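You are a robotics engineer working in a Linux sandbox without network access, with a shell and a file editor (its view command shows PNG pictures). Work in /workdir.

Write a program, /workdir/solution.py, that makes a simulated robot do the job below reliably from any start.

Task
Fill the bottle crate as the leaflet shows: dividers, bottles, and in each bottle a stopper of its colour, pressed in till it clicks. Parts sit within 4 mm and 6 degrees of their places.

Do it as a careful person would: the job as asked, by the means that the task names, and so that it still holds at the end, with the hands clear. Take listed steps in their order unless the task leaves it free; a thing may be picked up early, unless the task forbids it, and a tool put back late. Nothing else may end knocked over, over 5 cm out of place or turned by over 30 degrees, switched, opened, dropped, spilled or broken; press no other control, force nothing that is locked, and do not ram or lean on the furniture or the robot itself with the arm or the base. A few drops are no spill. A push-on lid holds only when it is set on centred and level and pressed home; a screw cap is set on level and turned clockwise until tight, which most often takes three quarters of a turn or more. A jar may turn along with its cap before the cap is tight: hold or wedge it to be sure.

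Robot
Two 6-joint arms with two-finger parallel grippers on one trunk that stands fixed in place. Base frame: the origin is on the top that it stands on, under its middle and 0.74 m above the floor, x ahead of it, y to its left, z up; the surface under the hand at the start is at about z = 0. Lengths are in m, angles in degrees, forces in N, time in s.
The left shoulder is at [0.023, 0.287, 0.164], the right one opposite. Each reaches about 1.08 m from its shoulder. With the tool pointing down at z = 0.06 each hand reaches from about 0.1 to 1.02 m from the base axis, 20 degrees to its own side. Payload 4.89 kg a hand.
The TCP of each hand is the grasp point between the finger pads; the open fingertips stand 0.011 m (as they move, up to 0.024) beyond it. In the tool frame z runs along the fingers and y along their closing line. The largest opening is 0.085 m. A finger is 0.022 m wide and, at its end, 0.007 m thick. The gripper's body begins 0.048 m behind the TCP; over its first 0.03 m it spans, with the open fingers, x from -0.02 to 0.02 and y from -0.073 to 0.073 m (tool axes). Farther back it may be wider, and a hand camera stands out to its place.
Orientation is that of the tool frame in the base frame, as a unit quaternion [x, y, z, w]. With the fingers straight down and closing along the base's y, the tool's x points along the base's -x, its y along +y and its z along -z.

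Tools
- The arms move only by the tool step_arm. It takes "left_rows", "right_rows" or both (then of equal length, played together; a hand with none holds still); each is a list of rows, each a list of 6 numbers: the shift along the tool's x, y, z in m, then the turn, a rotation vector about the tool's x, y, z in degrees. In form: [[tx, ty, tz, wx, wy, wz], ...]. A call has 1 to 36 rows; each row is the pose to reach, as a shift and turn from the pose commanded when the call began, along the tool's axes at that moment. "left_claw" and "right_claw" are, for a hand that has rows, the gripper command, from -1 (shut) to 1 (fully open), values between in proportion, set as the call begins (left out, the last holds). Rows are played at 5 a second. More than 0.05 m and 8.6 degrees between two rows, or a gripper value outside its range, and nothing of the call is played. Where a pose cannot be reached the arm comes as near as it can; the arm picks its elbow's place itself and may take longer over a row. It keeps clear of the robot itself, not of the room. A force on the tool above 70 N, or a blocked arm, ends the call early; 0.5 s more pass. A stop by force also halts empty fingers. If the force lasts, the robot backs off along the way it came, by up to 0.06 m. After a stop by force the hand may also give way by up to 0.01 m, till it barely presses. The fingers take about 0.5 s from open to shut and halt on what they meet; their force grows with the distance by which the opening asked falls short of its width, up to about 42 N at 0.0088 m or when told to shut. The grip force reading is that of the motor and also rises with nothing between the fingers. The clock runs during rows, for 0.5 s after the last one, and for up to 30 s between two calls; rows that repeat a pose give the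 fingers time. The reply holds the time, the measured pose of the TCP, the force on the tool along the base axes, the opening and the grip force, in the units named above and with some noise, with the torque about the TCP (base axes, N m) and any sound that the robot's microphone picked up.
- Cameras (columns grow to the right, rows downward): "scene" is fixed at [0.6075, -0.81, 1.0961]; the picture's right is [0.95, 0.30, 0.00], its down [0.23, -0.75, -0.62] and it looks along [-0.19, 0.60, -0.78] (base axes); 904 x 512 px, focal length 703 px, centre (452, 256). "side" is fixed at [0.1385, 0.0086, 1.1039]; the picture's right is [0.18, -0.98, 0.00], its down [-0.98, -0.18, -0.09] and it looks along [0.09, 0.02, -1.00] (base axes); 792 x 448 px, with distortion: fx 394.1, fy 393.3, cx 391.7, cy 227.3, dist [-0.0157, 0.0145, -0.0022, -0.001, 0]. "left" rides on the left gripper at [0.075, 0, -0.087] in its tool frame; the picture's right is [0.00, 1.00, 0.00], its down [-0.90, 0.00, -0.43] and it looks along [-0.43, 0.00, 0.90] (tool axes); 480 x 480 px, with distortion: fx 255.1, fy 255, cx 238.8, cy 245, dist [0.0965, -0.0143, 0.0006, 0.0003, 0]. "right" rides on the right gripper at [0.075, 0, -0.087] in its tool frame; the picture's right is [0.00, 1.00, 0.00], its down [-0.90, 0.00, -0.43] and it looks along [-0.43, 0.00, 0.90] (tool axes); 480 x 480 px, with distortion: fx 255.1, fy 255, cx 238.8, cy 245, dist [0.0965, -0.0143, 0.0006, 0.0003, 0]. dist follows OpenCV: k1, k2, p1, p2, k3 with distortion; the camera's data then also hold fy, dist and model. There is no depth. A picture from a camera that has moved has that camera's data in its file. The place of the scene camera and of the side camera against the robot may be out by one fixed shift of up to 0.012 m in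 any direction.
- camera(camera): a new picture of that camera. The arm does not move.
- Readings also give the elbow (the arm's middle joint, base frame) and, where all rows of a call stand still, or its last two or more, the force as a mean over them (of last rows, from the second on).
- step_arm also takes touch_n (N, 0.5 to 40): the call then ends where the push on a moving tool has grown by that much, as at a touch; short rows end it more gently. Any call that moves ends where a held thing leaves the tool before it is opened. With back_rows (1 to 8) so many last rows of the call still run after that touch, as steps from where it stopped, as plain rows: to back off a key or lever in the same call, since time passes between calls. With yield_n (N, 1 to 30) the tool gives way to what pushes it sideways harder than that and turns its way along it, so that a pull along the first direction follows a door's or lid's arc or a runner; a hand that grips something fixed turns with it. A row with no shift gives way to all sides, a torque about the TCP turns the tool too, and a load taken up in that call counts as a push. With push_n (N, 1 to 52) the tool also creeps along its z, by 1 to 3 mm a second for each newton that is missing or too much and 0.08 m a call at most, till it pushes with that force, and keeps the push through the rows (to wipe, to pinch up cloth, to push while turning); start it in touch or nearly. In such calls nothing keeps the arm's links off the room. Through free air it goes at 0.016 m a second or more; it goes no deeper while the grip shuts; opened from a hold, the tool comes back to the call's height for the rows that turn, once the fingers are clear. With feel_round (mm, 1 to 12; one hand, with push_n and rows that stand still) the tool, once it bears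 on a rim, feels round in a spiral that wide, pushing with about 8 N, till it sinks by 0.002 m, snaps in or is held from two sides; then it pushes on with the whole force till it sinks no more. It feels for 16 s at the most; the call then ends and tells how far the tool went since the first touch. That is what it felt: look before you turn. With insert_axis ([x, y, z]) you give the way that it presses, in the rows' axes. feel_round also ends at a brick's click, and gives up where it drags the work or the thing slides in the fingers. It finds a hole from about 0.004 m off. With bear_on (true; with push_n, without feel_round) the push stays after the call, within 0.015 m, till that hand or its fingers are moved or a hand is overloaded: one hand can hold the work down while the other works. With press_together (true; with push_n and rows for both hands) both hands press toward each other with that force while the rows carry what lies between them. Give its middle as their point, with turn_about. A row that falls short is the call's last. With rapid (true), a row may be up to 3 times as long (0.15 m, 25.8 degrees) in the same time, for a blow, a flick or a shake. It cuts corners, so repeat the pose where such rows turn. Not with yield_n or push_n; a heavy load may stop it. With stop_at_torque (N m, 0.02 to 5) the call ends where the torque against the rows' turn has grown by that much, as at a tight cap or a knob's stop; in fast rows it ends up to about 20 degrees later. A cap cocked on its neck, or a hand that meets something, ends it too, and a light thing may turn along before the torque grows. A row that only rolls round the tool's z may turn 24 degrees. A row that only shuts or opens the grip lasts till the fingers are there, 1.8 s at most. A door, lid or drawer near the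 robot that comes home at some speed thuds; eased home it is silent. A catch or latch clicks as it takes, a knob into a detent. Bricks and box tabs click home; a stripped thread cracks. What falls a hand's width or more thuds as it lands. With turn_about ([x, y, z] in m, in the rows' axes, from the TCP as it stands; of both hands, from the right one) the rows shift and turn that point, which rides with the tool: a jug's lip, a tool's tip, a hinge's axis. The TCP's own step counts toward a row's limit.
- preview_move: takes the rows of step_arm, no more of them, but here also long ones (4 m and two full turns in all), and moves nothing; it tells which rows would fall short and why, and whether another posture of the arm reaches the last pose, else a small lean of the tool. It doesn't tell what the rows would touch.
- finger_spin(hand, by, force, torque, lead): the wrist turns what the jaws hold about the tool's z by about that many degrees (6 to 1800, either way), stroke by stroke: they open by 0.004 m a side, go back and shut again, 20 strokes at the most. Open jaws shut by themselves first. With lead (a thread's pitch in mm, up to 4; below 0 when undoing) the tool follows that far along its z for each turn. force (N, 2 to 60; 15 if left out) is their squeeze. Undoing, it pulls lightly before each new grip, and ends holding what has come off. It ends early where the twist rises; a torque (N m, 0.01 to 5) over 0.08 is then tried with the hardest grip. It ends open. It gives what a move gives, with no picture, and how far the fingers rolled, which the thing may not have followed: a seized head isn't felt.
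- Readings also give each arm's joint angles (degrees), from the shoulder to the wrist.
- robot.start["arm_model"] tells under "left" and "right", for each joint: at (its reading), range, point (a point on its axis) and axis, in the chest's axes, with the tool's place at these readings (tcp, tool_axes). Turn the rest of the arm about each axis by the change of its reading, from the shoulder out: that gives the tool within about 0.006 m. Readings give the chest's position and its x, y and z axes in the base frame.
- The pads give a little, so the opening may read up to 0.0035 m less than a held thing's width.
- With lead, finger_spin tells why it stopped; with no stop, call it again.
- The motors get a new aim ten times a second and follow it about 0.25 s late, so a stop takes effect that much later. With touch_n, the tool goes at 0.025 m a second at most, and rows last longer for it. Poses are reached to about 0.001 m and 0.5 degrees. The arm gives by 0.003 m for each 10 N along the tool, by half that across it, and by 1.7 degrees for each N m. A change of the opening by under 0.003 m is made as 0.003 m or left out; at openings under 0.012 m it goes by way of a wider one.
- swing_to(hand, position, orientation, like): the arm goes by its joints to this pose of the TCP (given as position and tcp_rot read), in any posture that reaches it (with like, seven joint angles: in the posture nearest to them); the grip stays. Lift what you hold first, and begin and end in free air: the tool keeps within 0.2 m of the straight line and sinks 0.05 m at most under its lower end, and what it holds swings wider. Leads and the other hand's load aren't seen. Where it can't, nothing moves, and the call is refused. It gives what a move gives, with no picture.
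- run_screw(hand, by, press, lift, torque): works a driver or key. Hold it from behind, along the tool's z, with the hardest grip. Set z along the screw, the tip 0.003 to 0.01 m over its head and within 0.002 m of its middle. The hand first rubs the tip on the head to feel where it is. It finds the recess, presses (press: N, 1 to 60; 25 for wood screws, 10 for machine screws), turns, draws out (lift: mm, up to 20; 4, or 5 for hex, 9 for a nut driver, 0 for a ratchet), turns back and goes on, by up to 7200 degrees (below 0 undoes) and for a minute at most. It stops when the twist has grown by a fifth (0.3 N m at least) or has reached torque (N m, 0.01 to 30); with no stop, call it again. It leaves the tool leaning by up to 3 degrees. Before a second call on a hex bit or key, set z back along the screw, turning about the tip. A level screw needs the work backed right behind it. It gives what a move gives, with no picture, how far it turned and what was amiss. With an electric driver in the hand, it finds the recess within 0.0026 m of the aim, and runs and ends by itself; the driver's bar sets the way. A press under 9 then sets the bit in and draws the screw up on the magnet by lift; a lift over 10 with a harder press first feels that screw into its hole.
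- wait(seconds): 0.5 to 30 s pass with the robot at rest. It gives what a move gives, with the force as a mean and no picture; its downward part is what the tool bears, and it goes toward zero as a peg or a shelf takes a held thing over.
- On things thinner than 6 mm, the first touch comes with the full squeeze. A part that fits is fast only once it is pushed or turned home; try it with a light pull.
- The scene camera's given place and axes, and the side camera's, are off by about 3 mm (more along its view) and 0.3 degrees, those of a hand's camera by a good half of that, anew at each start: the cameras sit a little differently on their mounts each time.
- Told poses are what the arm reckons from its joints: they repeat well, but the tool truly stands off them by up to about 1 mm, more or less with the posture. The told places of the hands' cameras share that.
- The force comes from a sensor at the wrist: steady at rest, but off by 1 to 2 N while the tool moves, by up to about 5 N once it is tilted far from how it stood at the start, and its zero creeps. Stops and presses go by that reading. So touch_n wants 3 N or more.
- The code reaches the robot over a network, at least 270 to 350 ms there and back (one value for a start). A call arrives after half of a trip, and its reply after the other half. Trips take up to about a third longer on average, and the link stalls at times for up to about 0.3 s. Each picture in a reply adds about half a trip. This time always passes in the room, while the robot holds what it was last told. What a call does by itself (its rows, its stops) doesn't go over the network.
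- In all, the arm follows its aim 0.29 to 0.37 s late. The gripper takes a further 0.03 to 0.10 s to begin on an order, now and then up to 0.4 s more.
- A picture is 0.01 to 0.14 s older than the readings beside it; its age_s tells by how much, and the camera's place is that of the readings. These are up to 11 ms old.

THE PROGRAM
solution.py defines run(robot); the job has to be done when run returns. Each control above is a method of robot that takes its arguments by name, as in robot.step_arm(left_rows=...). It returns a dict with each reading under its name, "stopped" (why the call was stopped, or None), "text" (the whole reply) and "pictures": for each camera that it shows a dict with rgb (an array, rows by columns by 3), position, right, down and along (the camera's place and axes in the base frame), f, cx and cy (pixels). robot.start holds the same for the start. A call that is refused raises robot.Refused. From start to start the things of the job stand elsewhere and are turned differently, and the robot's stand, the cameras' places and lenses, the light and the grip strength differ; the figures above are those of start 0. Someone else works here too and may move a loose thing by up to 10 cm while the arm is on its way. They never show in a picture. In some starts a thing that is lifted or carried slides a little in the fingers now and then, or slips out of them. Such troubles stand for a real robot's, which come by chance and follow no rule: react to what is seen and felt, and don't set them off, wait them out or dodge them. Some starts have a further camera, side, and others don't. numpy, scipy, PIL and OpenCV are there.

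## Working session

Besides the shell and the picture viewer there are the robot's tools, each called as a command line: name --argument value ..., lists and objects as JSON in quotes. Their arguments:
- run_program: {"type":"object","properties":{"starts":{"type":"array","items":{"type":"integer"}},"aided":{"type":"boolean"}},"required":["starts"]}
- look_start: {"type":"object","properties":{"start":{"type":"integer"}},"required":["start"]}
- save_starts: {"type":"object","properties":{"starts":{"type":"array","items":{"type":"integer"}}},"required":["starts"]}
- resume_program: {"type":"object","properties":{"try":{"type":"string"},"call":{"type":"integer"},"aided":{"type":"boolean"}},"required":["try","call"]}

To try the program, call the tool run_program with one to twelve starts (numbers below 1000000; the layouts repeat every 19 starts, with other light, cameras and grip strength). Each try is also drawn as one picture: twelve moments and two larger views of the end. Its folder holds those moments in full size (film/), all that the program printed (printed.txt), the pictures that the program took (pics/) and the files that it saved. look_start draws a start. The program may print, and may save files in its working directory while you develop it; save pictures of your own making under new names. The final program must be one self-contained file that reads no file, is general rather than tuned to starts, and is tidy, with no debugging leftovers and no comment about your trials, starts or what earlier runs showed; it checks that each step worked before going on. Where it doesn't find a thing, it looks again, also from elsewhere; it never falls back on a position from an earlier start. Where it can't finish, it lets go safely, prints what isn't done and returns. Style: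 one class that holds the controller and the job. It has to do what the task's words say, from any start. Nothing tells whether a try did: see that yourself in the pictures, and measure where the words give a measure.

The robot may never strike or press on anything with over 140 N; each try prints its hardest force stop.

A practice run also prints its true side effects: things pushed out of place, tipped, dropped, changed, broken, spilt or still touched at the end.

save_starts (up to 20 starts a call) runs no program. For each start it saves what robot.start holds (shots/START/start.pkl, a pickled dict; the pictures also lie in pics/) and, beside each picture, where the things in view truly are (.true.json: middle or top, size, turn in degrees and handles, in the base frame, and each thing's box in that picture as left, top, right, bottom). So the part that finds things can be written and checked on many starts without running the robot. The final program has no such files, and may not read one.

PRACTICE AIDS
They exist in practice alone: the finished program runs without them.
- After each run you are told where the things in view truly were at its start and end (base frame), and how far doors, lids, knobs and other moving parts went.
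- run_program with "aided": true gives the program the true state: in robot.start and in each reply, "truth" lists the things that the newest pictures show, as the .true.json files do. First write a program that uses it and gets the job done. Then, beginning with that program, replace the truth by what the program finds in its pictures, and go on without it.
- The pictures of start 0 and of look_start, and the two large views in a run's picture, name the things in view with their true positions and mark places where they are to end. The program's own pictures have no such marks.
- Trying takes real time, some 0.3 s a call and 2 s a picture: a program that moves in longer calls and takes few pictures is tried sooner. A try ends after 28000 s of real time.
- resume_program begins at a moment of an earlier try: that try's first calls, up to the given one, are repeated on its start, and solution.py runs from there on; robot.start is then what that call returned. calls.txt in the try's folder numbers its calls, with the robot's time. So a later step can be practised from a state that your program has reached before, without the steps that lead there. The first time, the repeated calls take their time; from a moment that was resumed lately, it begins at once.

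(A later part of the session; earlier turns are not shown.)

```bash
cd /workdir && cat src/00_head.py src/10_arm.py
```

```text
"""Fills the liqueur crate as its leaflet shows: dividers, bottles, stoppers."""
import functools
import itertools
import re
from types import SimpleNamespace

import cv2
import numpy as np
from scipy import ndimage
from scipy.optimize import least_squares
from scipy.spatial.transform import Rotation


class CrateFiller:
    """Controller and job. Lengths are in m, angles in degrees, poses are 4 x 4 matrices.

    A step that does not work out raises RuntimeError; the job then looks again and retries.
    """

    HANDS = ("left", "right")

    # The arm's links.
    SHOULDER_HEIGHT, UPPER_ARM, FOREARM = 0.164, 0.425, 0.392
    WRIST_SIDE, WRIST_LINK, WRIST_TO_TCP = 0.134, 0.1, 0.242
    FULL_OPENING = 0.085

    # The parts. Round ones are given as (radius, height) from the foot up.
    CRATE = np.array([0.204, 0.142, 0.07])
    CRATE_FLOOR, CELL_PITCH = 0.008, 0.062
    DIVIDER = np.array([0.127, 0.006, 0.064])
    RACK = np.array([0.1, 0.096, 0.026])
    RACK_FLOOR = 0.012
    BLOCK = np.array([0.17, 0.118, 0.02])
    LEAFLET = np.array([0.42, 0.186, 0.265])
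    BOTTLE_HEIGHT, NECK_WIDTH = 0.15, 0.03
    BOTTLE_BODY = ((0.0235, 0), (0.025, 0.003), (0.025, 0.088), (0.0225, 0.102),
                   (0.018, 0.112), (0.013, 0.119))
    BOTTLE_NECK = ((0.013, 0.119), (0.015, 0.142), (0.015, 0.15))
    STOPPER_HEAD = ((0.015, 0.014), (0.015, 0.0285), (0.0135, 0.03))
    STOPPER_SHANK = ((0.008, 0), (0.009, 0.002), (0.009, 0.014))
    STOPPER_LYING_TILT, STOPPER_SEAT = 62, 0.136

    # The table's brown as log(g^2 / (r b)) and log(r / b) / 2, before a camera's own cast is known.
    TABLE_TONE = (-0.14, 0.23)

    # The leaflet's columns from left to right, which is also the order of its steps.
    COLUMNS = ("cream", "red", "green")

    def __init__(self, robot):
        self.robot = robot
        self.state = robot.start
        model = robot.start["arm_model"]
        self.foot = {h: np.array(model[h]["point"][0]) * [1, 1, 0] for h in self.HANDS}
        self.mirror = {"left": np.array([1.0, -1, 1]), "right": np.ones(3)}
        self.joint_range = {h: np.delete(model[h]["range"], 2, axis=0).T for h in self.HANDS}
        self.aim = {h: self.measured(h) for h in self.HANDS}
        self.told_mount = {h: np.linalg.solve(self.aim[h], self.lens_pose(robot.start["pictures"][h]))
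                           for h in self.HANDS}
        self.mount = dict(self.told_mount)
        self.held = dict.fromkeys(self.HANDS)
        self.random = np.random.default_rng(0)
        self.things = []
        self.views = []
        self.table_tones = {h: [] for h in self.HANDS}
        self.serial = itertools.count()
        self.clicks = 0
        self.last_pose = None
        self.failed_poses = []
        self.cells = np.stack(np.meshgrid(np.arange(0, 0.85, 0.02), np.arange(-0.8, 0.9, 0.02), [0.02],
                                          indexing="ij"), axis=-1)[:, :, 0]
        self.unseen = np.ones(self.cells.shape[:2])
        self.walls = np.max([self.arm_extent(h) for h in self.HANDS], axis=0) + 0.03

    # ------------------------------------------------------------------ poses

    @staticmethod
    def pose(position=(0, 0, 0), yaw=0.0, pitch=0.0):
        """A frame turned about z by yaw, then about its own y by pitch."""
        frame = np.eye(4)
        frame[:3, :3] = Rotation.from_euler("ZY", [yaw, pitch], degrees=True).as_matrix()
        frame[:3, 3] = position
        return frame

    @classmethod
    def tool_pose(cls, position, yaw=0.0, lean=0.0):
        """The tool pointing down; with lean above 0 its fingers swing to the camera's side."""
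        return cls.pose(position, yaw, 180 + lean)

    @classmethod
    def raised(cls, frame, height):
        return cls.pose((0, 0, height)) @ frame

    @classmethod
    def backed_off(cls, frame, distance):
        return frame @ cls.pose((0, 0, -distance))

    @staticmethod
    def apply(frame, points):
        return np.asarray(points, float) @ frame[:3, :3].T + frame[:3, 3]

    @staticmethod
    def offset(start, end):
        """Shift and rotation vector that lead from one pose to another, in the first one's axes."""
        step = np.linalg.solve(start, end)
        return np.r_[step[:3, 3], Rotation.from_matrix(step[:3, :3]).as_rotvec(degrees=True)]

    @staticmethod
    def displaced(frame, offset):
        step = np.eye(4)
        step[:3, :3] = Rotation.from_rotvec(offset[3:], degrees=True).as_matrix()
        step[:3, 3] = offset[:3]
        return frame @ step

    @classmethod
    def between(cls, start, end, shares):
        offset = cls.offset(start, end)
        return np.array([cls.displaced(start, offset * share) for share in shares])

    @staticmethod
    def yaw_of(frame):
        return np.degrees(np.arctan2(-frame[0, 1], frame[1, 1]))

    @staticmethod
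    def tilt_of(frame):
        return np.degrees(np.arccos(np.clip(frame[..., 2, 2], -1, 1)))

    # ------------------------------------------------------------------ kinematics

    def joints_for(self, hand, poses):
        """Joint angles (elbow up) for a stack of tool poses; NaN where out of reach."""
        poses = np.reshape(poses, (-1, 4, 4))
        mirror = self.mirror[hand]
        tool_x, tool_z = poses[:, :3, 0] * mirror, poses[:, :3, 2] * mirror
        wrist = (poses[:, :3, 3] - self.foot[hand]) * mirror - self.WRIST_TO_TCP * tool_z
        with np.errstate(invalid="ignore"):
            pan = (np.arctan2(wrist[:, 1], wrist[:, 0])
                   - np.arcsin(self.WRIST_SIDE / np.hypot(wrist[:, 0], wrist[:, 1])))
            out = np.c_[np.cos(pan), np.sin(pan), 0 * pan]
            side = np.c_[-np.sin(pan), np.cos(pan), 0 * pan]
            link = np.cross(tool_z, side)
            link /= np.linalg.norm(link, axis=1, keepdims=True)
            end = wrist - self.WRIST_LINK * link
            far, high = np.sum(end * out, 1), end[:, 2] - self.SHOULDER_HEIGHT
            upper, fore = self.UPPER_ARM, self.FOREARM
            elbow = np.arccos((far ** 2 + high ** 2 - upper ** 2 - fore ** 2) / (2 * upper * fore))
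            lift = np.arctan2(far, high) - np.arctan2(fore * np.sin(elbow),
                                                      upper + fore * np.cos(elbow))
            bend = lift + elbow - np.arctan2(-link[:, 2], np.sum(link * out, 1))
            swing = np.arccos(np.sum(tool_z * side, 1))
            roll = np.arctan2(np.sum(tool_x * np.cross(link, tool_z), 1), -np.sum(tool_x * link, 1))
            joints = np.degrees(np.c_[pan, lift, elbow, bend, swing, roll])
            low, high = self.joint_range[hand]
            usable = np.all((joints > low + 3) & (joints < high - 3), axis=1)
            usable &= (np.abs(joints[:, 2] - 80) < 68) & (np.abs(joints[:, 4] - 90) < 68)
        joints[~usable] = np.nan
        return joints

    def skeleton(self, hand, joints):
        """Tool poses, and the links as (start, end, radius), for a stack of joint angles."""
        pan, lift, elbow, bend, swing, roll = np.radians(np.reshape(joints, (-1, 6))).T[..., None]
        mirror, up = self.mirror[hand], np.array([0, 0, 1.0])
        out = np.c_[np.cos(pan), np.sin(pan), 0 * pan] * mirror
        side = np.c_[-np.sin(pan), np.cos(pan), 0 * pan] * mirror
        foot = self.foot[hand] + 0 * out
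        shoulder = foot + self.SHOULDER_HEIGHT * up
        knee = shoulder + self.UPPER_ARM * (np.sin(lift) * out + np.cos(lift) * up)
        end = knee + self.FOREARM * (np.sin(lift + elbow) * out + np.cos(lift + elbow) * up)
        pitch = lift + elbow - bend
        link = np.cos(pitch) * out - np.sin(pitch) * up
        below = -np.sin(pitch) * out - np.cos(pitch) * up
        tool_z = np.sin(swing) * below + np.cos(swing) * side
        across = np.sin(swing) * side - np.cos(swing) * below
        tool_x = np.sin(roll) * across - np.cos(roll) * link
        corner = end + self.WRIST_SIDE * side
        wrist = corner + self.WRIST_LINK * link
        poses = np.tile(np.eye(4), (len(out), 1, 1))
        poses[:, :3] = np.stack([tool_x, np.cross(tool_z, tool_x), tool_z,
                                 wrist + self.WRIST_TO_TCP * tool_z], axis=2)
        links = [(foot + 0.03 * up, shoulder, 0.068),
                 (shoulder, shoulder + 0.158 * side, 0.062),
                 (shoulder + 0.138 * side, knee + 0.138 * side, 0.055),
                 (knee + 0.02 * side, knee + 0.15 * side, 0.064),
                 (knee + 0.007 * side, end + 0.007 * side, 0.046),
                 (end - 0.015 * side, corner, 0.047),
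                 (corner - 0.02 * link, wrist, 0.047),
                 (wrist - 0.02 * tool_z, wrist + 0.1 * tool_z, 0.045)]
        return poses, links

    def measured(self, hand):
        frame = self.pose(self.state[hand + "_position"])
        frame[:3, :3] = Rotation.from_quat(self.state[hand + "_tcp_rot"]).as_matrix()
        return frame

    def joints(self, hand):
        return np.delete(self.state[hand + "_joint angles"], 2).astype(float)

    def opening(self, hand):
        return self.state[hand + "_gripper_width"]

    @staticmethod
    def fingertip(opening):
        """How far the fingertips stand beyond the TCP at this opening."""
        return 0.024 - 0.057 * (1 - np.sqrt(1 - ((opening / 2 - 0.005) / 0.057) ** 2))

    # ------------------------------------------------------------------ clearance

    @classmethod
    def gripper_spheres(cls, opening):
        """The gripper with its camera as rows of x, y, z and radius, in the tool frame."""
        tip, half = cls.fingertip(opening), opening / 2
        spheres = [(0, 0, z, 0.04) for z in (-0.105, -0.135)]
        spheres += [(0, y, -0.071, 0.024) for y in (-0.02, 0, 0.02)]
        spheres += [(0.08, y, -0.094, 0.021) for y in (-0.012, 0.012)]
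        spheres += [(-0.044, y, z, 0.02) for y in (-0.015, 0.015) for z in (-0.087, -0.108)]
        for s in (-1, 1):
            spheres += [(x, s * (half + r), tip - z, r) for x in (-0.0075, 0, 0.0075)
                        for z, r in ((0.0035, 0.004), (0.011, 0.0048), (0.02, 0.006), (0.03, 0.007))]
            spheres += [(x, s * (half + y), tip - 0.046, 0.012)
                        for x in (-0.008, 0.008) for y in (0.008, 0.021)]
            spheres += [(0, s * (half / 2 + 0.035), tip / 2 - 0.058, 0.02),
                        (0, s * 0.053, -0.085, 0.02)]
        return np.array(spheres)

    def part_spheres(self, thing):
        """A part as spheres in its own frame."""
        if thing.kind == "bottle":
            return np.array([(0, 0, z, 0.025) for z in (0.025, 0.05, 0.07, 0.09)]
                            + [(x, y, 0.008, 0.008) for x in (-0.012, 0.012) for y in (-0.012, 0.012)]
                            + [(0, 0, 0.137, 0.016)])
        if thing.kind == "stopper":
            return np.array([(0, 0, 0.009, 0.009), (0, 0, 0.02, 0.015)])
        return np.array([(x, 0, z, 0.004) for x in np.linspace(-0.06, 0.06, 7)
                         for z in (0.004, 0.032, 0.06)])

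    def solids_of(self, thing):
        """A thing as rounded boxes: (frame, half sizes, radius)."""
        def box(size):
            return [(thing.pose @ self.pose((0, 0, size[2] / 2)), size / 2, 0)]

        def rod(low, high, radius):
            return thing.pose @ self.pose((0, 0, (low + high) / 2)), (0, 0, (high - low) / 2), radius

        if thing.kind == "bottle":
            return [rod(0.015, 0.09, 0.026), rod(0.11, 0.144, 0.016)]
        if thing.kind == "stopper":
            return [rod(0.009, 0.015, 0.009),
                    (thing.pose @ self.pose((0, 0, 0.022)), (0.005, 0.005, 0), 0.0105)]
        if thing.kind == "leaflet":
            length, depth, height = self.LEAFLET
            slope = self.pose((0, 0, height / 2), 90, -np.degrees(np.arctan2(height, depth)))
            return [(thing.pose @ slope, (np.hypot(depth, height) / 2, length / 2, 0), 0.004),
                    (thing.pose @ self.pose((0, depth / 4, 0.06)), (length / 2, depth / 4, 0.06), 0)]
        return box({"crate": self.CRATE, "divider": self.DIVIDER,
                    "rack": self.RACK, "block": self.BLOCK}[thing.kind])

    def fixed_solids(self):
        """The mast between the two arms: its foot, its plate, its leaning rod and its head."""
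        return [(self.pose((0, 0, 0.02)), (0.02, 0.02, 0.03), 0.035),
                (self.pose((-0.02, 0, 0.1)), (0.092, 0.03, 0.017), 0.003),
                (self.pose((-0.107, 0, 0.55), 0, -13.4), (0, 0, 0.47), 0.028),
                (self.pose((-0.13, 0, 0.9)), (0, 0, 0.2), 0.12)]

    def arm_spheres(self, hand, joints, opening, load=None):
        """Spheres that cover the links and those that cover gripper and load, and the links."""
        poses, links = self.skeleton(hand, joints)
        body = []
        for start, end, radius in links[1:]:
            count = int(np.linalg.norm(end[0] - start[0]) / 0.045) + 2
            centres = np.linspace(start, end, count, axis=1)
            body.append(np.dstack([centres, np.full(centres.shape[:2], radius + 0.002)]))
        local = self.gripper_spheres(opening)
        if load is not None:
            carried = self.part_spheres(load.thing)
            local = np.r_[local, np.c_[self.apply(load.grip, carried[:, :3]), carried[:, 3]]]
        centres = local[:, :3] @ poses[:, :3, :3].transpose(0, 2, 1) + poses[:, None, :3, 3]
        tool = np.dstack([centres, np.broadcast_to(local[:, 3], centres.shape[:2])])
        return np.concatenate(body, axis=1), tool, links

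    def arm_extent(self, hand):
        body, tool, _ = self.arm_spheres(hand, self.joints(hand), self.opening(hand))
        spheres = np.r_[body[0], tool[0]]
        return np.max(spheres[:, :2] + spheres[:, 3:], axis=0)

    @staticmethod
    def gap_to_link(spheres, start, end, radius):
        along = (end - start)[:, None]
        rel = spheres[..., :3] - start[:, None]
        share = np.clip(np.sum(rel * along, -1) / np.sum(along ** 2, -1), 0, 1)
        gaps = np.linalg.norm(rel - share[..., None] * along, axis=-1) - spheres[..., 3]
        return gaps.min(axis=1) - radius

    def room_at(self, points, ignore=()):
        """The distance from each point to the nearest thing."""
        solids = self.fixed_solids()
        for thing in self.things:
            if thing not in ignore:
                solids += self.solids_of(thing)
        room = np.full(points.shape[:-1], np.inf)
        for frame, half, radius in solids:
            outside = np.maximum(np.abs((points - frame[:3, 3]) @ frame[:3, :3]) - half, 0)
            room = np.minimum(room, np.sqrt(np.einsum("...k,...k->...", outside, outside)) - radius)
        return room

    def clearance(self, hand, joints, opening=None, load=None, ignore=(), other=True):
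        """The smallest gap to anything, for a stack of joint angles; -1 where out of reach.

        other: True for the other arm as it stands, its joint angles, or None for its foot alone.
        """
        joints = np.reshape(joints, (-1, 6))
        result = np.full(len(joints), -1.0)
        usable = ~np.isnan(joints[:, 0])
        if not usable.any():
            return result
        opening = self.opening(hand) if opening is None else opening
        body, tool, links = self.arm_spheres(hand, joints[usable], opening, load)
        spheres = np.concatenate([body, tool], axis=1)
        centres, radii = spheres[..., :3], spheres[..., 3]
        gaps = [np.min(self.walls - centres[..., :2] - radii[..., None], axis=(1, 2)),
                np.min(centres[..., 2] - radii, axis=1) + 0.008]
        gaps.append(np.min(self.room_at(centres, (*ignore, load and load.thing)) - radii, axis=1))
        front = np.concatenate([body[:, -8:], tool], axis=1)
        gaps += [self.gap_to_link(front, *link) - 0.02 for link in links[:3]]
        gaps += [self.gap_to_link(tool, *link) - 0.004 for link in links[4:6]]
        second = self.other(hand)
        frames, far_links = self.skeleton(second, self.joints(second) if other is True or other is None
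                                          else other)
        tcp, axis = frames[:, :3, 3], frames[:, :3, 2]
        far_links.append((tcp - 0.03 * axis, tcp - 0.09 * axis, 0.1))
        gaps += [self.gap_to_link(spheres, *link) - 0.012
                 for link in far_links[:1 if other is None else None]]
        result[usable] = np.min(gaps, axis=0)
        return result

    def other(self, hand):
        return self.HANDS[1 - self.HANDS.index(hand)]

    # ------------------------------------------------------------------ paths

    @staticmethod
    def joint_line(start, end, step=2.0):
        span = np.max(np.abs(end - start) * [1, 1, 1, 0.5, 0.5, 0.25])
        return np.linspace(start, end, int(span / step) + 2)

    def find_path(self, hand, start, goal, **scene):
        """Corners of a free path in joint space, or None. A bottle stays upright on it."""
        load = scene.get("load")
        ends = self.clearance(hand, [start, goal], **scene)
        if ends[1] < 0:
            return None
        needs = np.minimum(ends - 0.002, 0.02)

        def free(a, b):
            line = self.joint_line(a, b)
            poses = self.skeleton(hand, line)[0]
            if load is not None and load.thing.kind == "bottle":
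                tilts = self.tilt_of(poses @ load.grip)
                if tilts.max() > max(10, tilts[0] + 1, tilts[-1] + 1):
                    return False
            away = np.linalg.norm(poses[:, None, :3, 3] - tips, axis=2)
            wanted = np.minimum(0.02, np.min(needs + 0.1 * np.maximum(away - 0.03, 0), axis=1))
            return np.all(self.clearance(hand, line, **scene) >= wanted)

        first, last = self.skeleton(hand, [start, goal])[0]
        tips = np.array([first[:3, 3], last[:3, 3]])
        if free(start, goal):
            return [start, goal]
        for height in np.arange(max(tips[:, 2]), 0.5, 0.035):
            a, b = self.joints_for(hand, [self.raised(p, height - p[2, 3]) for p in (first, last)])
            if not np.isnan(a + b).any() and free(a, b) and free(start, a) and free(b, goal):
                return [start, a, b, goal]
        trees = [[[start]], [[goal]]]
        for _ in range(250):
            via = self.random_posture(hand, start, goal)
            if self.clearance(hand, via, **scene)[0] < 0.02:
                continue
            joined = []
            for tree in trees:
                nearest = sorted(tree, key=lambda path: np.abs(path[-1] - via)[:3].sum())[:2]
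                branch = next((path for path in [tree[0]] + nearest[:len(tree) - 1]
                               if free(path[-1], via)), None)
                if branch is not None:
                    tree.append(branch + [via])
                    joined.append(branch)
            if len(joined) == 2:
                return joined[0] + [via] + joined[1][::-1]
        return None

    def random_posture(self, hand, start, goal):
        """A posture near the two given ones, with the wrist set between theirs."""
        share = self.random.uniform()
        near = start if share < 0.25 else goal if share > 0.75 else (start + goal) / 2
        via = near + self.random.normal(size=6) * [20, 15, 20, 0, 0, 40] * self.random.uniform(0.2, 1.3)
        low, high = self.joint_range[hand]
        via = np.clip(via, low + 12, high - 12)
        via[3] += via[1] + via[2] - near[1] - near[2]
        return via

    # ------------------------------------------------------------------ moving

    def play(self, hand, poses, opening=None, **options):
        """Moves the tool through the poses, one a row. Returns why it stopped, or None."""
        stopped = None
        while len(poses) and not stopped:
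            rows = np.array([self.offset(self.aim[hand], pose) for pose in poses[:36]])
            count = np.argmax(np.r_[np.linalg.norm(rows[:, 3:], axis=1) > 170, True])
            part, poses = poses[:count], poses[count:]
            call = {hand + "_rows": rows[:count].tolist()}
            if opening is not None:
                call[hand + "_claw"] = float(np.clip(2 * opening / self.FULL_OPENING - 1, -1, 1))
            self.state = self.robot.step_arm(**call, **options)
            stopped = self.state["stopped"]
            self.clicks += bool(re.search(r"heard:.*(snap|click)", self.state["text"]))
            strayed = np.linalg.norm(self.offset(part[-1], self.measured(hand))[:3]) > 0.0025
            self.aim[hand] = self.measured(hand) if stopped or strayed else part[-1]
        if self.held[hand] and opening is None:
            self.check_hold(hand)
        return stopped

    def check_hold(self, hand):
        load = self.held[hand]
        if self.opening(hand) < load.width * 0.6:
            self.held[hand] = None
            load.thing.pose = self.aim[hand] @ load.grip
            self.forget(load.thing)
            raise RuntimeError(f"the {load.thing.kind} slipped out of the fingers")

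    def move(self, hand, goal, stride=0.025, **options):
        """A straight move that starts and ends gently."""
        offset = self.offset(self.aim[hand], goal)
        count = int(1.5 * max(np.linalg.norm(offset[:3]) / stride, np.linalg.norm(offset[3:]) / 8)) + 1
        t = np.arange(1, count + 1) / count
        return self.play(hand, self.between(self.aim[hand], goal, t * t * (3 - 2 * t)), **options)

    def feel(self, hand, goal, stride, touch):
        """A straight move that ends at a touch. Returns the way that is left."""
        count = int(np.linalg.norm(self.offset(self.aim[hand], goal)[:3]) / stride) + 1
        shares = np.arange(1, count + 1) / count
        self.play(hand, self.between(self.aim[hand], goal, shares), touch_n=touch)
        return np.linalg.norm(self.offset(self.aim[hand], goal)[:3])

    def set_fingers(self, hand, opening):
        self.play(hand, [self.aim[hand]] * 3, opening)

    def accepts(self, hand, path):
        """Whether the robot's own check lets the arm go along a path."""
        line = np.concatenate([self.joint_line(a, b) for a, b in zip(path, path[1:])])
        picks = np.unique(np.linspace(0, len(line) - 1, 36).astype(int))
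        rows = np.array([self.offset(self.aim[hand], p) for p in self.skeleton(hand, line[picks])[0]])
        for before, turn in zip(rows[:, 3:], rows[1:, 3:]):
            if np.linalg.norm(turn - before) > 180:
                turn -= 360 * self.unit(turn)
        try:
            return "fall short" not in self.robot.preview_move(**{hand + "_rows": rows.tolist()})["text"]
        except self.robot.Refused:
            return False

    def follow(self, hand, path, opening=None):
        """Plays a path that is given by its corners in joint space."""
        stride = 0.03 if self.held[hand] else 0.045
        poses = []
        for start, end in zip(path, path[1:]):
            fine = self.skeleton(hand, np.linspace(start, end, 121))[0]
            shift = np.linalg.norm(np.diff(fine[:, :3, 3], axis=0), axis=1)
            turn = Rotation.from_matrix(fine[:-1, :3, :3].transpose(0, 2, 1) @ fine[1:, :3, :3])
            rows = np.r_[0, np.cumsum(np.maximum(shift / stride, np.degrees(turn.magnitude()) / 7.5))]
            if rows[-1] > 0.01:
                pace = np.r_[0.35, 0.7, np.ones(max(int(np.ceil(rows[-1] - 2.1)), 0)), 0.7, 0.35]
                shares = np.interp(np.cumsum(pace) / pace.sum(), rows / rows[-1], np.linspace(0, 1, 121))
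                poses += list(self.skeleton(hand, start + shares[:, None] * (end - start))[0])
        if not poses:
            poses = [self.aim[hand]] * (opening is not None)
        if not poses:
            return
        stopped = self.play(hand, poses, opening)
        if stopped or np.linalg.norm(self.measured(hand)[:3, 3] - poses[-1][:3, 3]) > 0.006:
            raise RuntimeError(f"the {hand} arm did not get where it was sent: {stopped}")

    def posture(self, hand):
        """The joint angles of the pose last commanded."""
        joints = self.joints_for(hand, self.aim[hand])[0]
        return self.joints(hand) if np.isnan(joints[0]) else joints

    def rest_postures(self, hand):
        """Postures with the hand high up, those nearest to the present one first."""
        now = self.posture(hand)
        postures = np.array([(pan, lift, elbow, lift + elbow, 90, np.clip(now[5], -150, 150))
                             for pan in range(-150, 121, 15)
                             for lift, elbow in ((0, 85), (-20, 100), (-12, 70), (15, 45), (-38, 105))])
        postures = postures[self.clearance(hand, postures, other=None) > 0.015]
        return postures[np.argsort(np.abs(postures - now)[:, :3] @ [1, 0.5, 0.25])]

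    def room_for(self, hand, joints, **scene):
        """A path that takes the other arm clear of these postures, or None."""
        second = self.other(hand)
        alone = np.minimum(self.clearance(hand, joints, other=None, **scene), 0.025)

        def gaps(posture):
            return self.clearance(hand, joints, other=posture, **scene)

        now = self.posture(second)
        lack = np.max(alone - gaps(now))
        if lack > 0:
            postures = self.rest_postures(second)
            postures = postures[self.clearance(second, postures) > 0.015]
            lacks = np.array([np.max(alone - gaps(posture)) for posture in postures])
            for index in np.argsort(np.ceil(np.maximum(lacks, 0) / 0.005), kind="stable")[:4]:
                if lacks[index] < lack and gaps(postures[index]).min() > 0:
                    path = self.find_path(second, now, postures[index])
                    if path and self.accepts(second, path):
                        return path
        return [now] if gaps(now).min() > 0 else None

    def rate(self, hand, tracks, **scene):
        """The cost of each track, a row of tool poses: lower with more room, infinite if blocked."""
        count, length = tracks.shape[:2]
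        joints = self.joints_for(hand, tracks)
        gaps = self.clearance(hand, joints, other=None, **scene).reshape(count, length).min(axis=1)
        costs = (np.abs(joints[::length] - self.posture(hand)) @ [2, 1, 1, 1, 1, 1.5]) / 1000
        costs += 1.5 * np.clip(1 - gaps / 0.025, 0, 1) ** 2 + (180 - self.tilt_of(tracks[:, -1])) / 60
        for failed_hand, failed in self.failed_poses:
            alike = np.linalg.norm((tracks[:, 0] - failed)[:, :3] * [1, 1, 1, 10], axis=(1, 2)) < 0.5
            costs += alike * (failed_hand == hand)
        return np.where(gaps > 0.003, costs, np.inf)

    def go_to_best(self, options, opening=None, ignore=()):
        """Takes a hand to the start of the cheapest option's track that has a free path.

        The other arm makes room if it has to. Returns that option, or None.
        """
        options = sorted((o for o in options if np.isfinite(o.cost)), key=lambda o: o.cost)
        failures = dict.fromkeys(self.HANDS, 0)
        for option in options:
            hand = option.hand
            if failures[hand] >= 8:
                continue
            failures[hand] += 1
            start, track = self.posture(hand), self.joints_for(hand, option.track)
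            scene = dict(opening=opening, load=self.held[hand])
            alone = self.find_path(hand, start, track[0], other=None, **scene)
            if alone is None:
                continue
            way = [self.joint_line(a, b, 8) for a, b in zip(alone, alone[1:])]
            for needed in (np.concatenate([*way, track]), track):
                room = self.room_for(hand, needed, ignore=ignore, **scene)
                path = room and self.find_path(hand, start, track[0], other=room[-1], **scene)
                if path:
                    self.follow(self.other(hand), room)
                    if not self.accepts(hand, [*path, track[-1]]):
                        break
                    self.last_pose = hand, option.track[0]
                    self.follow(hand, path, opening)
                    return option
        return None
```

```bash
cd /workdir && cat src/20_view.py src/25_colour.py src/30_find.py src/40_survey.py
```

```text
    # ------------------------------------------------------------------ cameras

    @classmethod
    def lens_pose(cls, picture):
        frame = cls.pose(picture["position"])
        axes = np.array([picture["right"], picture["down"], picture["along"]]).T
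        frame[:3, :3] = Rotation.from_matrix(axes).as_matrix()
        return frame

    def view_from(self, hand, joints, tool):
        """What a hand's camera covers from a posture; free marks the pixels clear of the robot."""
        optics = self.robot.start["pictures"][hand]
        view = SimpleNamespace(hand=hand, tool=tool, lens=tool @ self.mount[hand], optics=optics)
        second = self.other(hand)
        links = self.arm_spheres(hand, joints, 0)[0][0, :-4]
        far = self.arm_spheres(second, self.joints(second), self.opening(second))
        mast = [(*self.apply(frame, np.multiply(half, (x, 0, z))), radius + half[1])
                for frame, half, radius in self.fixed_solids()[:3]
                for x in np.linspace(-1, 1, int(half[0] / 0.02) + 1)
                for z in np.linspace(-1, 1, int(half[2] / 0.015) + 1)]
        spheres = np.r_[links, far[0][0], far[1][0, :4], mast, [(*f, 0.085) for f in self.foot.values()]]
        turns = np.linspace(0, 2 * np.pi, 10, endpoint=False)[:, None, None]
        sight = spheres[:, :3] - view.lens[:3, 3]
        first = self.unit(np.cross(sight, view.lens[:3, 0]))
        rims = spheres[:, :3] + 1.15 * spheres[:, 3:] * (
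            np.cos(turns) * first + np.sin(turns) * self.unit(np.cross(sight, first)))
        ahead = sight @ view.lens[:3, 2] > 0.3 * np.linalg.norm(sight, axis=1)
        shapes = list(rims.transpose(1, 0, 2)[ahead])
        shapes += [self.apply(tool, shape) for shape in self.gripper_shapes(self.opening(hand))]
        view.free = ~self.paint(view, shapes)
        return view

    @classmethod
    def gripper_shapes(cls, opening):
        """The gripper as its own camera sees it: convex pieces in the tool frame."""
        tip, half = cls.fingertip(opening), opening / 2
        shapes = [list(itertools.product((-0.02, 0.03), (-0.045, 0.045), (-0.075, -0.066))),
                  list(itertools.product((-0.015, 0.015), (-0.03, 0.03), (-0.066, -0.052)))]
        for s in (-1, 1):
            pieces = ((0.012, [(half - 0.0008, tip - 0.001), (half + 0.009, tip - 0.001),
                               (half + 0.016, tip - 0.04), (half - 0.0008, tip - 0.04)]),
                      (0.021, [(half - 0.001, tip - 0.042), (half + 0.011, tip - 0.038),
                               (half + 0.016, tip - 0.046), (0.024, -0.062), (0.005, -0.062)]),
                      (0.015, [(half + 0.008, tip - 0.038), (half + 0.031, tip - 0.039),
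                               (0.08, -0.07), (0.024, -0.07)]))
            shapes += [[(x, s * y, z) for x in (-depth, depth) for y, z in outline]
                       for depth, outline in pieces]
        return shapes

    @staticmethod
    def unit(vectors):
        return vectors / np.maximum(np.linalg.norm(vectors, axis=-1, keepdims=True), 1e-12)

    @staticmethod
    def project(view, points):
        """Column and row of points in a view."""
        optics = view.optics
        local = (np.asarray(points, float) - view.lens[:3, 3]) @ view.lens[:3, :3]
        depth = np.maximum(local[..., 2], 0.002)
        x, y = local[..., 0] / depth, local[..., 1] / depth
        k1, k2, p1, p2, k3 = optics.get("dist", np.zeros(5))
        r2 = np.minimum(x * x + y * y, 2.5)
        gain = 1 + r2 * (k1 + r2 * (k2 + r2 * k3))
        xy = np.clip(x * y, -2.5, 2.5)
        u = x * gain + 2 * p1 * xy + p2 * (r2 + 2 * np.minimum(x * x, 2.5))
        v = y * gain + 2 * p2 * xy + p1 * (r2 + 2 * np.minimum(y * y, 2.5))
        return np.stack([optics["f"] * u + optics["cx"],
                         optics.get("fy", optics["f"]) * v + optics["cy"]], axis=-1)

    @staticmethod
    def fill(canvas, pixels, value):
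        corners = np.int32(np.round(np.clip(pixels, -3000, 3000) * 16))
        cv2.fillConvexPoly(canvas, cv2.convexHull(corners), value, shift=4)

    def paint(self, view, shapes):
        """The pixels that convex shapes, each given by its corners, cover."""
        canvas = np.zeros(view.optics["rgb"].shape[:2], np.uint8)
        for shape in shapes:
            if np.max((shape - view.lens[:3, 3]) @ view.lens[:3, 2]) > 0:
                self.fill(canvas, self.project(view, shape), 1)
        return canvas.astype(bool)

    @staticmethod
    def sample(image, pixels):
        """Values of an image at a grid of pixels; zero outside of it."""
        return cv2.remap(np.float32(image), np.float32(np.clip(pixels, -9, 9999)), None, cv2.INTER_LINEAR)

    # ------------------------------------------------------------------ colours

    def classify(self, view):
        """Gives a view its maps, from 0 to 1, of the materials; the table's top is the reference."""
        def above(values, low, high):
            return np.clip((values - low) / (high - low), 0, 1)

        smooth = cv2.GaussianBlur(np.float32(view.rgb), (0, 0), 0.9) + 5
        red, green, blue = np.log(smooth).transpose(2, 0, 1)
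        hue, depth, light = 2 * green - red - blue, (red - blue) / 2, np.log(smooth.sum(axis=2))
        tones = self.table_tones[view.hand]
        tone = np.median(tones, axis=0) if tones else self.TABLE_TONE
        for width in (0.07, 0.05, 0.05) if tones else (0.13, 0.1, 0.07, 0.05):
            table = view.free & (np.abs(hue - tone[0]) < width) & (np.abs(depth - tone[1]) < 1.5 * width)
            if table.mean() < 0.03:
                light -= np.median(light) - 0.5
                break
            tone = np.median(hue[table]), np.median(depth[table])
        else:
            tones.append(tone)
            light -= np.median(light[table])
        tone = np.median(tones, axis=0) if tones else tone
        hue, depth = hue - tone[0], depth - tone[1]
        brown = above(hue, 0.14, 0.07)
        view.maps = {
            "table": (brown * above(hue, -0.16, -0.1) * above(depth, -0.22, -0.16)
                      * above(depth, 0.14, 0.09) * above(light, 0.95, 0.7)),
            "divider": brown * above(hue, -0.24, -0.14) * above(depth, 0.09, 0.14),
            "wood": (1 - brown) * above(hue, 0.55, 0.42) * above(depth, -0.15, -0.09),
            "paper": above(hue, -0.02, 0.04) * above(hue, 0.3, 0.22) * above(depth, -0.11, -0.18),
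            "cream": (1 - brown) * above(hue, 0.4, 0.3) * above(depth, 0.0, -0.08) * above(light, 0, 0.3),
            "red": above(hue, -0.16, -0.3),
            "green": above(hue, 0.4, 0.55)}

    # ------------------------------------------------------------------ shapes

    @classmethod
    @functools.cache
    def pieces_of(cls, kind, colour):
        """A thing as convex pieces, each (corners, material); the first one is the main one."""
        def lathe(rings):
            turns = np.linspace(0, 2 * np.pi, 16, endpoint=False)
            return np.array([(r * np.cos(t), r * np.sin(t), z) for r, z in rings for t in turns])

        def box(size, left=-0.5, right=0.5, low=0):
            return size * np.array(list(itertools.product((left, right), (-0.5, 0.5), (low, 1))))

        if kind == "bottle":
            return [(lathe(cls.BOTTLE_BODY), "wood" if colour == "cream" else colour),
                    (lathe(cls.BOTTLE_NECK), "paper")]
        if kind == "stopper":
            return [(lathe(cls.STOPPER_HEAD), colour), (lathe(cls.STOPPER_SHANK), "wood")]
        if kind == "divider":
            return [(box(cls.DIVIDER, *part), "divider")
                    for part in ((-0.5, 0.5, 0.5), (-0.5, -0.03), (0.03, 0.5))]
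        if kind == "leaflet":
            return [(cls.LEAFLET * [(x, y - 0.5, y) for x in np.linspace(-0.5, 0.5, 5)
                                    for y in np.linspace(0, 1, 5)], "paper")]
        return [(box(getattr(cls, kind.upper())), "wood")]

    def shapes_of(self, things):
        return [self.apply(thing.pose, corners) for thing in things
                for corners, _ in self.pieces_of(thing.kind, thing.colour)]

    def middle_of(self, thing):
        return self.shapes_of([thing])[0].mean(axis=0)

    def resting_poses(self, kind):
        """The ways in which a thing rests on a top; the usual one comes first."""
        return {"bottle": [self.pose(), self.pose((0, 0, 0.025), 0, 90)],
                "stopper": [self.pose(), self.pose((0, 0, 0.03), 0, 180), self.pose((0, 0, 0.015), 0, 90),
                            self.pose((0, 0, 0.0065), 0, self.STOPPER_LYING_TILT)],
                "divider": [self.pose((0, 0, self.RACK_FLOOR)),
                            self.pose((0, 0, 0.003), 0, 90) @ self.pose(yaw=90)]}.get(kind, [self.pose()])

    # ------------------------------------------------------------------ finding things by their outlines

    def clues(self, view, thing):
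        """What a view says for each of a thing's materials, pixel by pixel, from -1 to 1.

        Pixels that the robot or another known thing accounts for say nothing.
        """
        others = [t for t in self.things if t is not thing]
        covered = np.uint8(self.paint(view, self.shapes_of(others)))
        open_view = view.free & ~cv2.dilate(covered, np.ones((3, 3))).astype(bool)
        votes = []
        for _, material in self.pieces_of(thing.kind, thing.colour):
            alike = [t for t in others if t.kind == "leaflet" or any(
                {m, material} <= {"wood", "cream", "paper"} or m == material
                for _, m in self.pieces_of(t.kind, t.colour))]
            claimed = cv2.dilate(np.uint8(self.paint(view, self.shapes_of(alike))), np.ones((5, 5)))
            own = view.maps[material] * (view.free & (claimed == 0))
            votes.append(np.float32(own - view.maps["table"] * open_view))
        return SimpleNamespace(view=view, votes=votes, covered=view.free & ~open_view,
                               known=open_view | (votes[0] > 0.5))

    def outlines(self, view, thing, poses):
        """For each pose: a window of the picture, the piece seen at each of its pixels, the whole area."""
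        pieces = [corners @ poses[:, :3, :3].transpose(0, 2, 1) + poses[:, None, :3, 3]
                  for corners, _ in self.pieces_of(thing.kind, thing.colour)]
        orders = np.argsort([-np.linalg.norm(p.mean(axis=1) - view.lens[:3, 3], axis=1) for p in pieces], axis=0)
        pixels = [self.project(view, piece) for piece in pieces]
        size = view.free.shape[::-1]
        lows = np.clip(np.min([p.min(axis=1) for p in pixels], axis=0) - 7, 0, np.subtract(size, 1)).astype(int)
        highs = np.clip(np.max([p.max(axis=1) for p in pixels], axis=0) + 8, 1, size).astype(int)
        for index, (low, high) in enumerate(zip(lows, highs)):
            labels = np.zeros((high - low)[::-1], np.uint8)
            for piece in orders[:, index]:
                self.fill(labels, pixels[piece][index] - low, int(piece) + 1)
            yield (slice(low[1], high[1]), slice(low[0], high[0])), labels

    def support(self, thing, poses, clues):
        """The sum of the votes within a thing's outline, for each pose."""
        totals = np.zeros(len(poses))
        for clue in clues:
            for index, (window, labels) in enumerate(self.outlines(clue.view, thing, poses)):
                totals[index] += sum(np.einsum("ij,ij->", votes[window], labels == piece)
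                                     for piece, votes in enumerate(clue.votes, 1))
        return totals

    def judge(self, thing, clues):
        """How well a thing shows at its pose: share seen, and mean votes inside and just outside."""
        seen, inside, outside = 0, [], []
        for clue in clues:
            window, labels = next(self.outlines(clue.view, thing, thing.pose[None]))
            whole = np.clip(self.project(clue.view, self.shapes_of([thing])[0]), -3000, 3000)
            main = self.paint(clue.view, self.shapes_of([thing])[:1])[window]
            known = clue.known[window]
            seen = max(seen, np.sum(main & known) / (cv2.contourArea(cv2.convexHull(np.float32(whole))) + 9))
            gap = cv2.distanceTransform(np.uint8(labels == 0), cv2.DIST_L2, 3)
            band = (gap > 2.5) & (gap < 7) & clue.view.free[window]
            inside += list(clue.votes[0][window][main & known & (labels != 2) | (labels == 1) & known])
            outside += list((clue.votes[0][window] - 0.5 * (clue.covered[window] & ~known))[band])
        return SimpleNamespace(seen=min(seen, 1), inside=np.mean(inside or 0), outside=np.mean(outside or 0))

    def guesses(self, thing, view, pixel, count):
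        """Random resting poses in which a thing would cover a pixel."""
        optics = view.optics
        matrix = np.array([[optics["f"], 0, optics["cx"]], [0, optics.get("fy", optics["f"]), optics["cy"]], [0, 0, 1]])
        flat = cv2.undistortPoints(np.float64([[pixel]]), matrix, np.array(optics.get("dist", np.zeros(5))))
        ray = view.lens[:3, :3] @ np.r_[flat.ravel(), 1]
        corners = self.pieces_of(thing.kind, thing.colour)[0][0]
        rests = self.resting_poses(thing.kind)
        poses = np.array([rests[index % len(rests)] for index in range(count)])
        yaws = self.random.uniform(*(-115, -65) if thing.kind == "leaflet" else (-180, 180), count)
        poses = self.shifted(poses, np.zeros((count, 3)), yaws, np.zeros(3))
        shares = self.random.dirichlet(np.full(len(corners), 3 / len(corners)), count)
        points = np.einsum("nij,nj->ni", poses[:, :3, :3], shares @ corners) + poses[:, :3, 3]
        reach = (points[:, 2:] - view.lens[2, 3]) / min(ray[2], -0.1)
        poses[:, :3, 3] += (view.lens[:3, 3] + reach * ray - points) * (1, 1, 0)
        return poses

    @staticmethod
    def shifted(poses, shifts, yaws, pivot):
        """Poses turned about the upright through a point of their own frame, and shifted."""
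        turns = Rotation.from_euler("z", yaws[:, None], degrees=True).as_matrix()
        result = np.array(np.broadcast_to(poses, (len(yaws), 4, 4)))
        arm = result[:, :3, :3] @ pivot
        result[:, :3, :3] = turns @ result[:, :3, :3]
        result[:, :3, 3] += shifts + arm - result[:, :3, :3] @ pivot
        return result

    def settle(self, thing, poses, clues, rounds=range(6)):
        """Gives a thing the best pose that random steps lead to from these. Returns its support."""
        corners = self.pieces_of(thing.kind, thing.colour)[0][0]
        size = np.ptp(corners, axis=0).max()
        totals = self.support(thing, poses, clues)
        levels = np.round(self.tilt_of(poses))
        best = (-np.inf, None)
        for level in np.unique(levels):
            pool, scores = poses[levels == level], totals[levels == level]
            for step in rounds:
                keep = np.argsort(-scores)[:3]
                spread = 0.55 ** step
                fresh = self.shifted(np.resize(pool[keep], (30, 4, 4)),
                                     self.random.normal(size=(30, 3)) * (1, 1, 0) * spread * min(0.2 * size, 0.03),
                                     self.random.normal(size=30) * spread * min(1.2 / size, 30), corners.mean(axis=0))
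                pool, scores = np.r_[pool[keep], fresh], np.r_[scores[keep], self.support(thing, fresh, clues)]
            score = scores.max() * (0.94 if level else 1)
            if score > best[0]:
                best = score, pool[np.argmax(scores)]
        thing.pose = best[1]
        return best[0]

    def convincing(self, thing, verdict):
        least = {"leaflet": 0.15, "stopper": 0.8}.get(thing.kind, 0.55)
        return verdict.seen > least and verdict.inside > 0.5 and verdict.outside < -0.35

    def showing(self, thing, views):
        """The views that have a thing's middle within their frame."""
        return [view for view in views
                if np.all(np.abs(self.project(view, self.middle_of(thing)) / view.free.shape[::-1] - 0.5)
                          < (0.8 if thing.kind == "leaflet" else 0.5))]

    def discover(self, view, kinds):
        """Adds the things of these kinds, all of one material, that no known thing accounts for."""
        samples = [SimpleNamespace(kind=kind, colour=colour) for kind, colour in kinds]
        tried = np.zeros(view.free.shape, np.uint8)
        for _ in range(8):
            clues = [self.clues(view, sample) for sample in samples]
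            patches = cv2.morphologyEx(np.uint8(clues[0].votes[0] > 0.5), cv2.MORPH_CLOSE, np.ones((3, 3)))
            beside_ground = cv2.dilate(np.uint8((view.maps["table"] > 0.8) | clues[0].covered), np.ones((25, 25)))
            depth = cv2.distanceTransform(patches, cv2.DIST_L2, 3) * (tried == 0) * beside_ground
            pixel = cv2.minMaxLoc(depth)[3]
            if depth.max() < {"divider": 1.8, "leaflet": 9}.get(kinds[0][0], 4.5):
                return
            cv2.circle(tried, pixel, int(4 * depth.max()) + 12, 1, -1)
            found = []
            for sample, clue in zip(samples, clues):
                poses = self.guesses(sample, view, pixel, 160)
                poses = poses[np.all((poses[:, :2, 3] > (-0.08, -0.9)) & (poses[:, :2, 3] < 0.9), axis=1)]
                if len(poses):
                    score = self.settle(sample, poses, [clue])
                    verdict = self.judge(sample, [clue])
                    if self.convincing(sample, verdict):
                        found.append((score * (1 - verdict.outside), verdict, sample))
            if found:
                _, verdict, sample = max(found, key=lambda entry: entry[0])
                thing = self.add(sample.kind, sample.colour, sample.pose)
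                thing.quality = self.quality(thing, view, verdict)

    def quality(self, thing, view, verdict):
        return verdict.seen * verdict.inside / np.linalg.norm(self.middle_of(thing) - view.lens[:3, 3])

    def recheck(self, view, thing):
        """Forgets a thing that is plainly not at its place; a better view improves its pose."""
        clues = [self.clues(view, thing)]
        verdict = self.judge(thing, clues)
        if verdict.seen < (0.15 if thing.kind == "leaflet" else 0.4):
            return
        if verdict.inside < 0.6 or self.quality(thing, view, verdict) > 1.1 * thing.quality:
            before, old = thing.pose, verdict
            self.settle(thing, before[None], clues, range(1, 6))
            verdict = self.judge(thing, clues)
            if self.convincing(thing, verdict):
                thing.quality = self.quality(thing, view, verdict)
            elif old.inside < 0.1:
                self.forget(thing)
            else:
                thing.pose = before

    def study(self, view):
        self.classify(view)
        held = [load.thing for load in self.held.values() if load]
        for thing in list(self.things):
            if thing not in held and not self.in_crate(thing) and self.showing(thing, [view]):
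                self.recheck(view, thing)
        groups = [[("bottle", "red")], [("bottle", "green")], [("divider", None)],
                  [("crate", None), ("block", None), ("rack", None), ("bottle", "cream")], [("leaflet", None)]]
        for kinds in groups + [[("stopper", colour)] for colour in self.COLUMNS]:
            self.discover(view, kinds)

    # ------------------------------------------------------------------ looking round

    def add(self, kind, colour, pose):
        thing = SimpleNamespace(serial=next(self.serial), kind=kind, colour=colour, pose=pose,
                                quality=0, clicked=False)
        self.things.append(thing)
        return thing

    def forget(self, thing):
        """Drops a thing from the map; the table round its last place wants a new look."""
        self.things.remove(thing)
        distance = np.linalg.norm(self.cells[..., :2] - thing.pose[:2, 3], axis=-1)
        self.unseen = np.maximum(self.unseen, 4 * np.exp(-(distance / 0.15) ** 2))

    def known(self, kind, colour=None):
        return [t for t in self.things if t.kind == kind and colour in (None, t.colour)]

    def coverage(self, view):
        """How well a view shows each cell of the table, from 0 to 1."""
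        tall = self.shapes_of(t for t in self.things if t.kind in ("bottle", "crate", "leaflet"))
        shown = self.sample(view.free & ~self.paint(view, tall), self.project(view, self.cells))
        sideways = np.linalg.norm(self.cells[..., :2] - view.lens[:2, 3], axis=-1)
        return shown * np.clip((0.55 - sideways) / 0.25, 0, 1)

    def look(self, hand):
        """Takes a picture and brings the map up to date with it."""
        picture = self.robot.camera(camera=hand)["pictures"][hand]
        tool = self.lens_pose(picture) @ np.linalg.inv(self.told_mount[hand])
        view = self.view_from(hand, self.joints(hand), tool)
        view.rgb = picture["rgb"]
        if self.held[hand]:
            self.held[hand].thing.pose = tool @ self.held[hand].grip
        self.study(view)
        self.unseen *= 1 - 0.8 * self.coverage(view)
        return view

    def viewpoints(self):
        """Poses high over the table, each with the cells that it would show."""
        options = []
        for hand in self.HANDS:
            if self.held[hand]:
                continue
            poses = np.array([self.tool_pose((x, y, 0.37), yaw, 20) for x in (0.2, 0.33, 0.46, 0.59)
                              for y in np.arange(-0.6, 0.7, 0.15) for yaw in (-70, 0, 70)])
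            costs = self.rate(hand, poses[:, None])
            for pose, cost in zip(poses[np.isfinite(costs)], costs[np.isfinite(costs)]):
                shows = self.coverage(self.view_from(hand, self.joints_for(hand, pose)[0], pose))
                options.append(SimpleNamespace(hand=hand, track=pose[None], effort=cost, shows=shows))
        return options

    def explore(self, found, rest=np.inf):
        """Looks where least has been seen, until found() holds and no view adds more than rest (m^2)."""
        options = []
        for count in range(16):
            if count % 4 == 0:
                options = self.viewpoints()
            wanted = self.unseen * (self.room_at(self.cells) > 0)
            wanted *= np.where(np.all(self.cells[..., :2] < self.walls, axis=-1), 1, 0.3)
            for option in options:
                option.cost = -np.sum(wanted * option.shows) * 0.02 ** 2 / (1 + 0.3 * option.effort)
            if found() and -min((o.cost for o in options), default=0) < rest:
                break
            taken = self.go_to_best(options, self.FULL_OPENING)
            if taken is None:
                break
            self.unseen *= 1 - 0.5 * taken.shows
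            self.look(taken.hand)
        return found()

    def need(self, kind, colour=None, fits=lambda thing: True):
        """The known things of a kind; the table is searched if there is none."""
        def matches():
            return [t for t in self.known(kind, colour) if fits(t)]

        if not matches():
            self.unseen = np.maximum(self.unseen, 0.5)
            if not self.explore(matches):
                raise RuntimeError(f"no {colour + ' ' if colour else ''}{kind} can be seen")
        return matches()

    def survey(self):
        """Each hand first looks round its arm's own foot, without swinging the shoulder."""
        for hand in self.HANDS:
            pan, roll = self.posture(hand)[[0, 5]]
            postures = [(pan, lift, 80 - lift, 60, 90, turn) for lift in (-12, -20) for turn in (0, roll)]
            self.go_to_best([SimpleNamespace(hand=hand, track=pose[None], cost=rank)
                             for rank, pose in enumerate(self.skeleton(hand, postures)[0])])
            self.look(hand)
        parts = [(kind, colour) for kind in ("bottle", "stopper") for colour in self.COLUMNS]
        self.explore(lambda: self.known("crate") and all(
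            len(self.known(*part)) >= 2 for part in [("divider", None)] + parts), rest=0.025)
```

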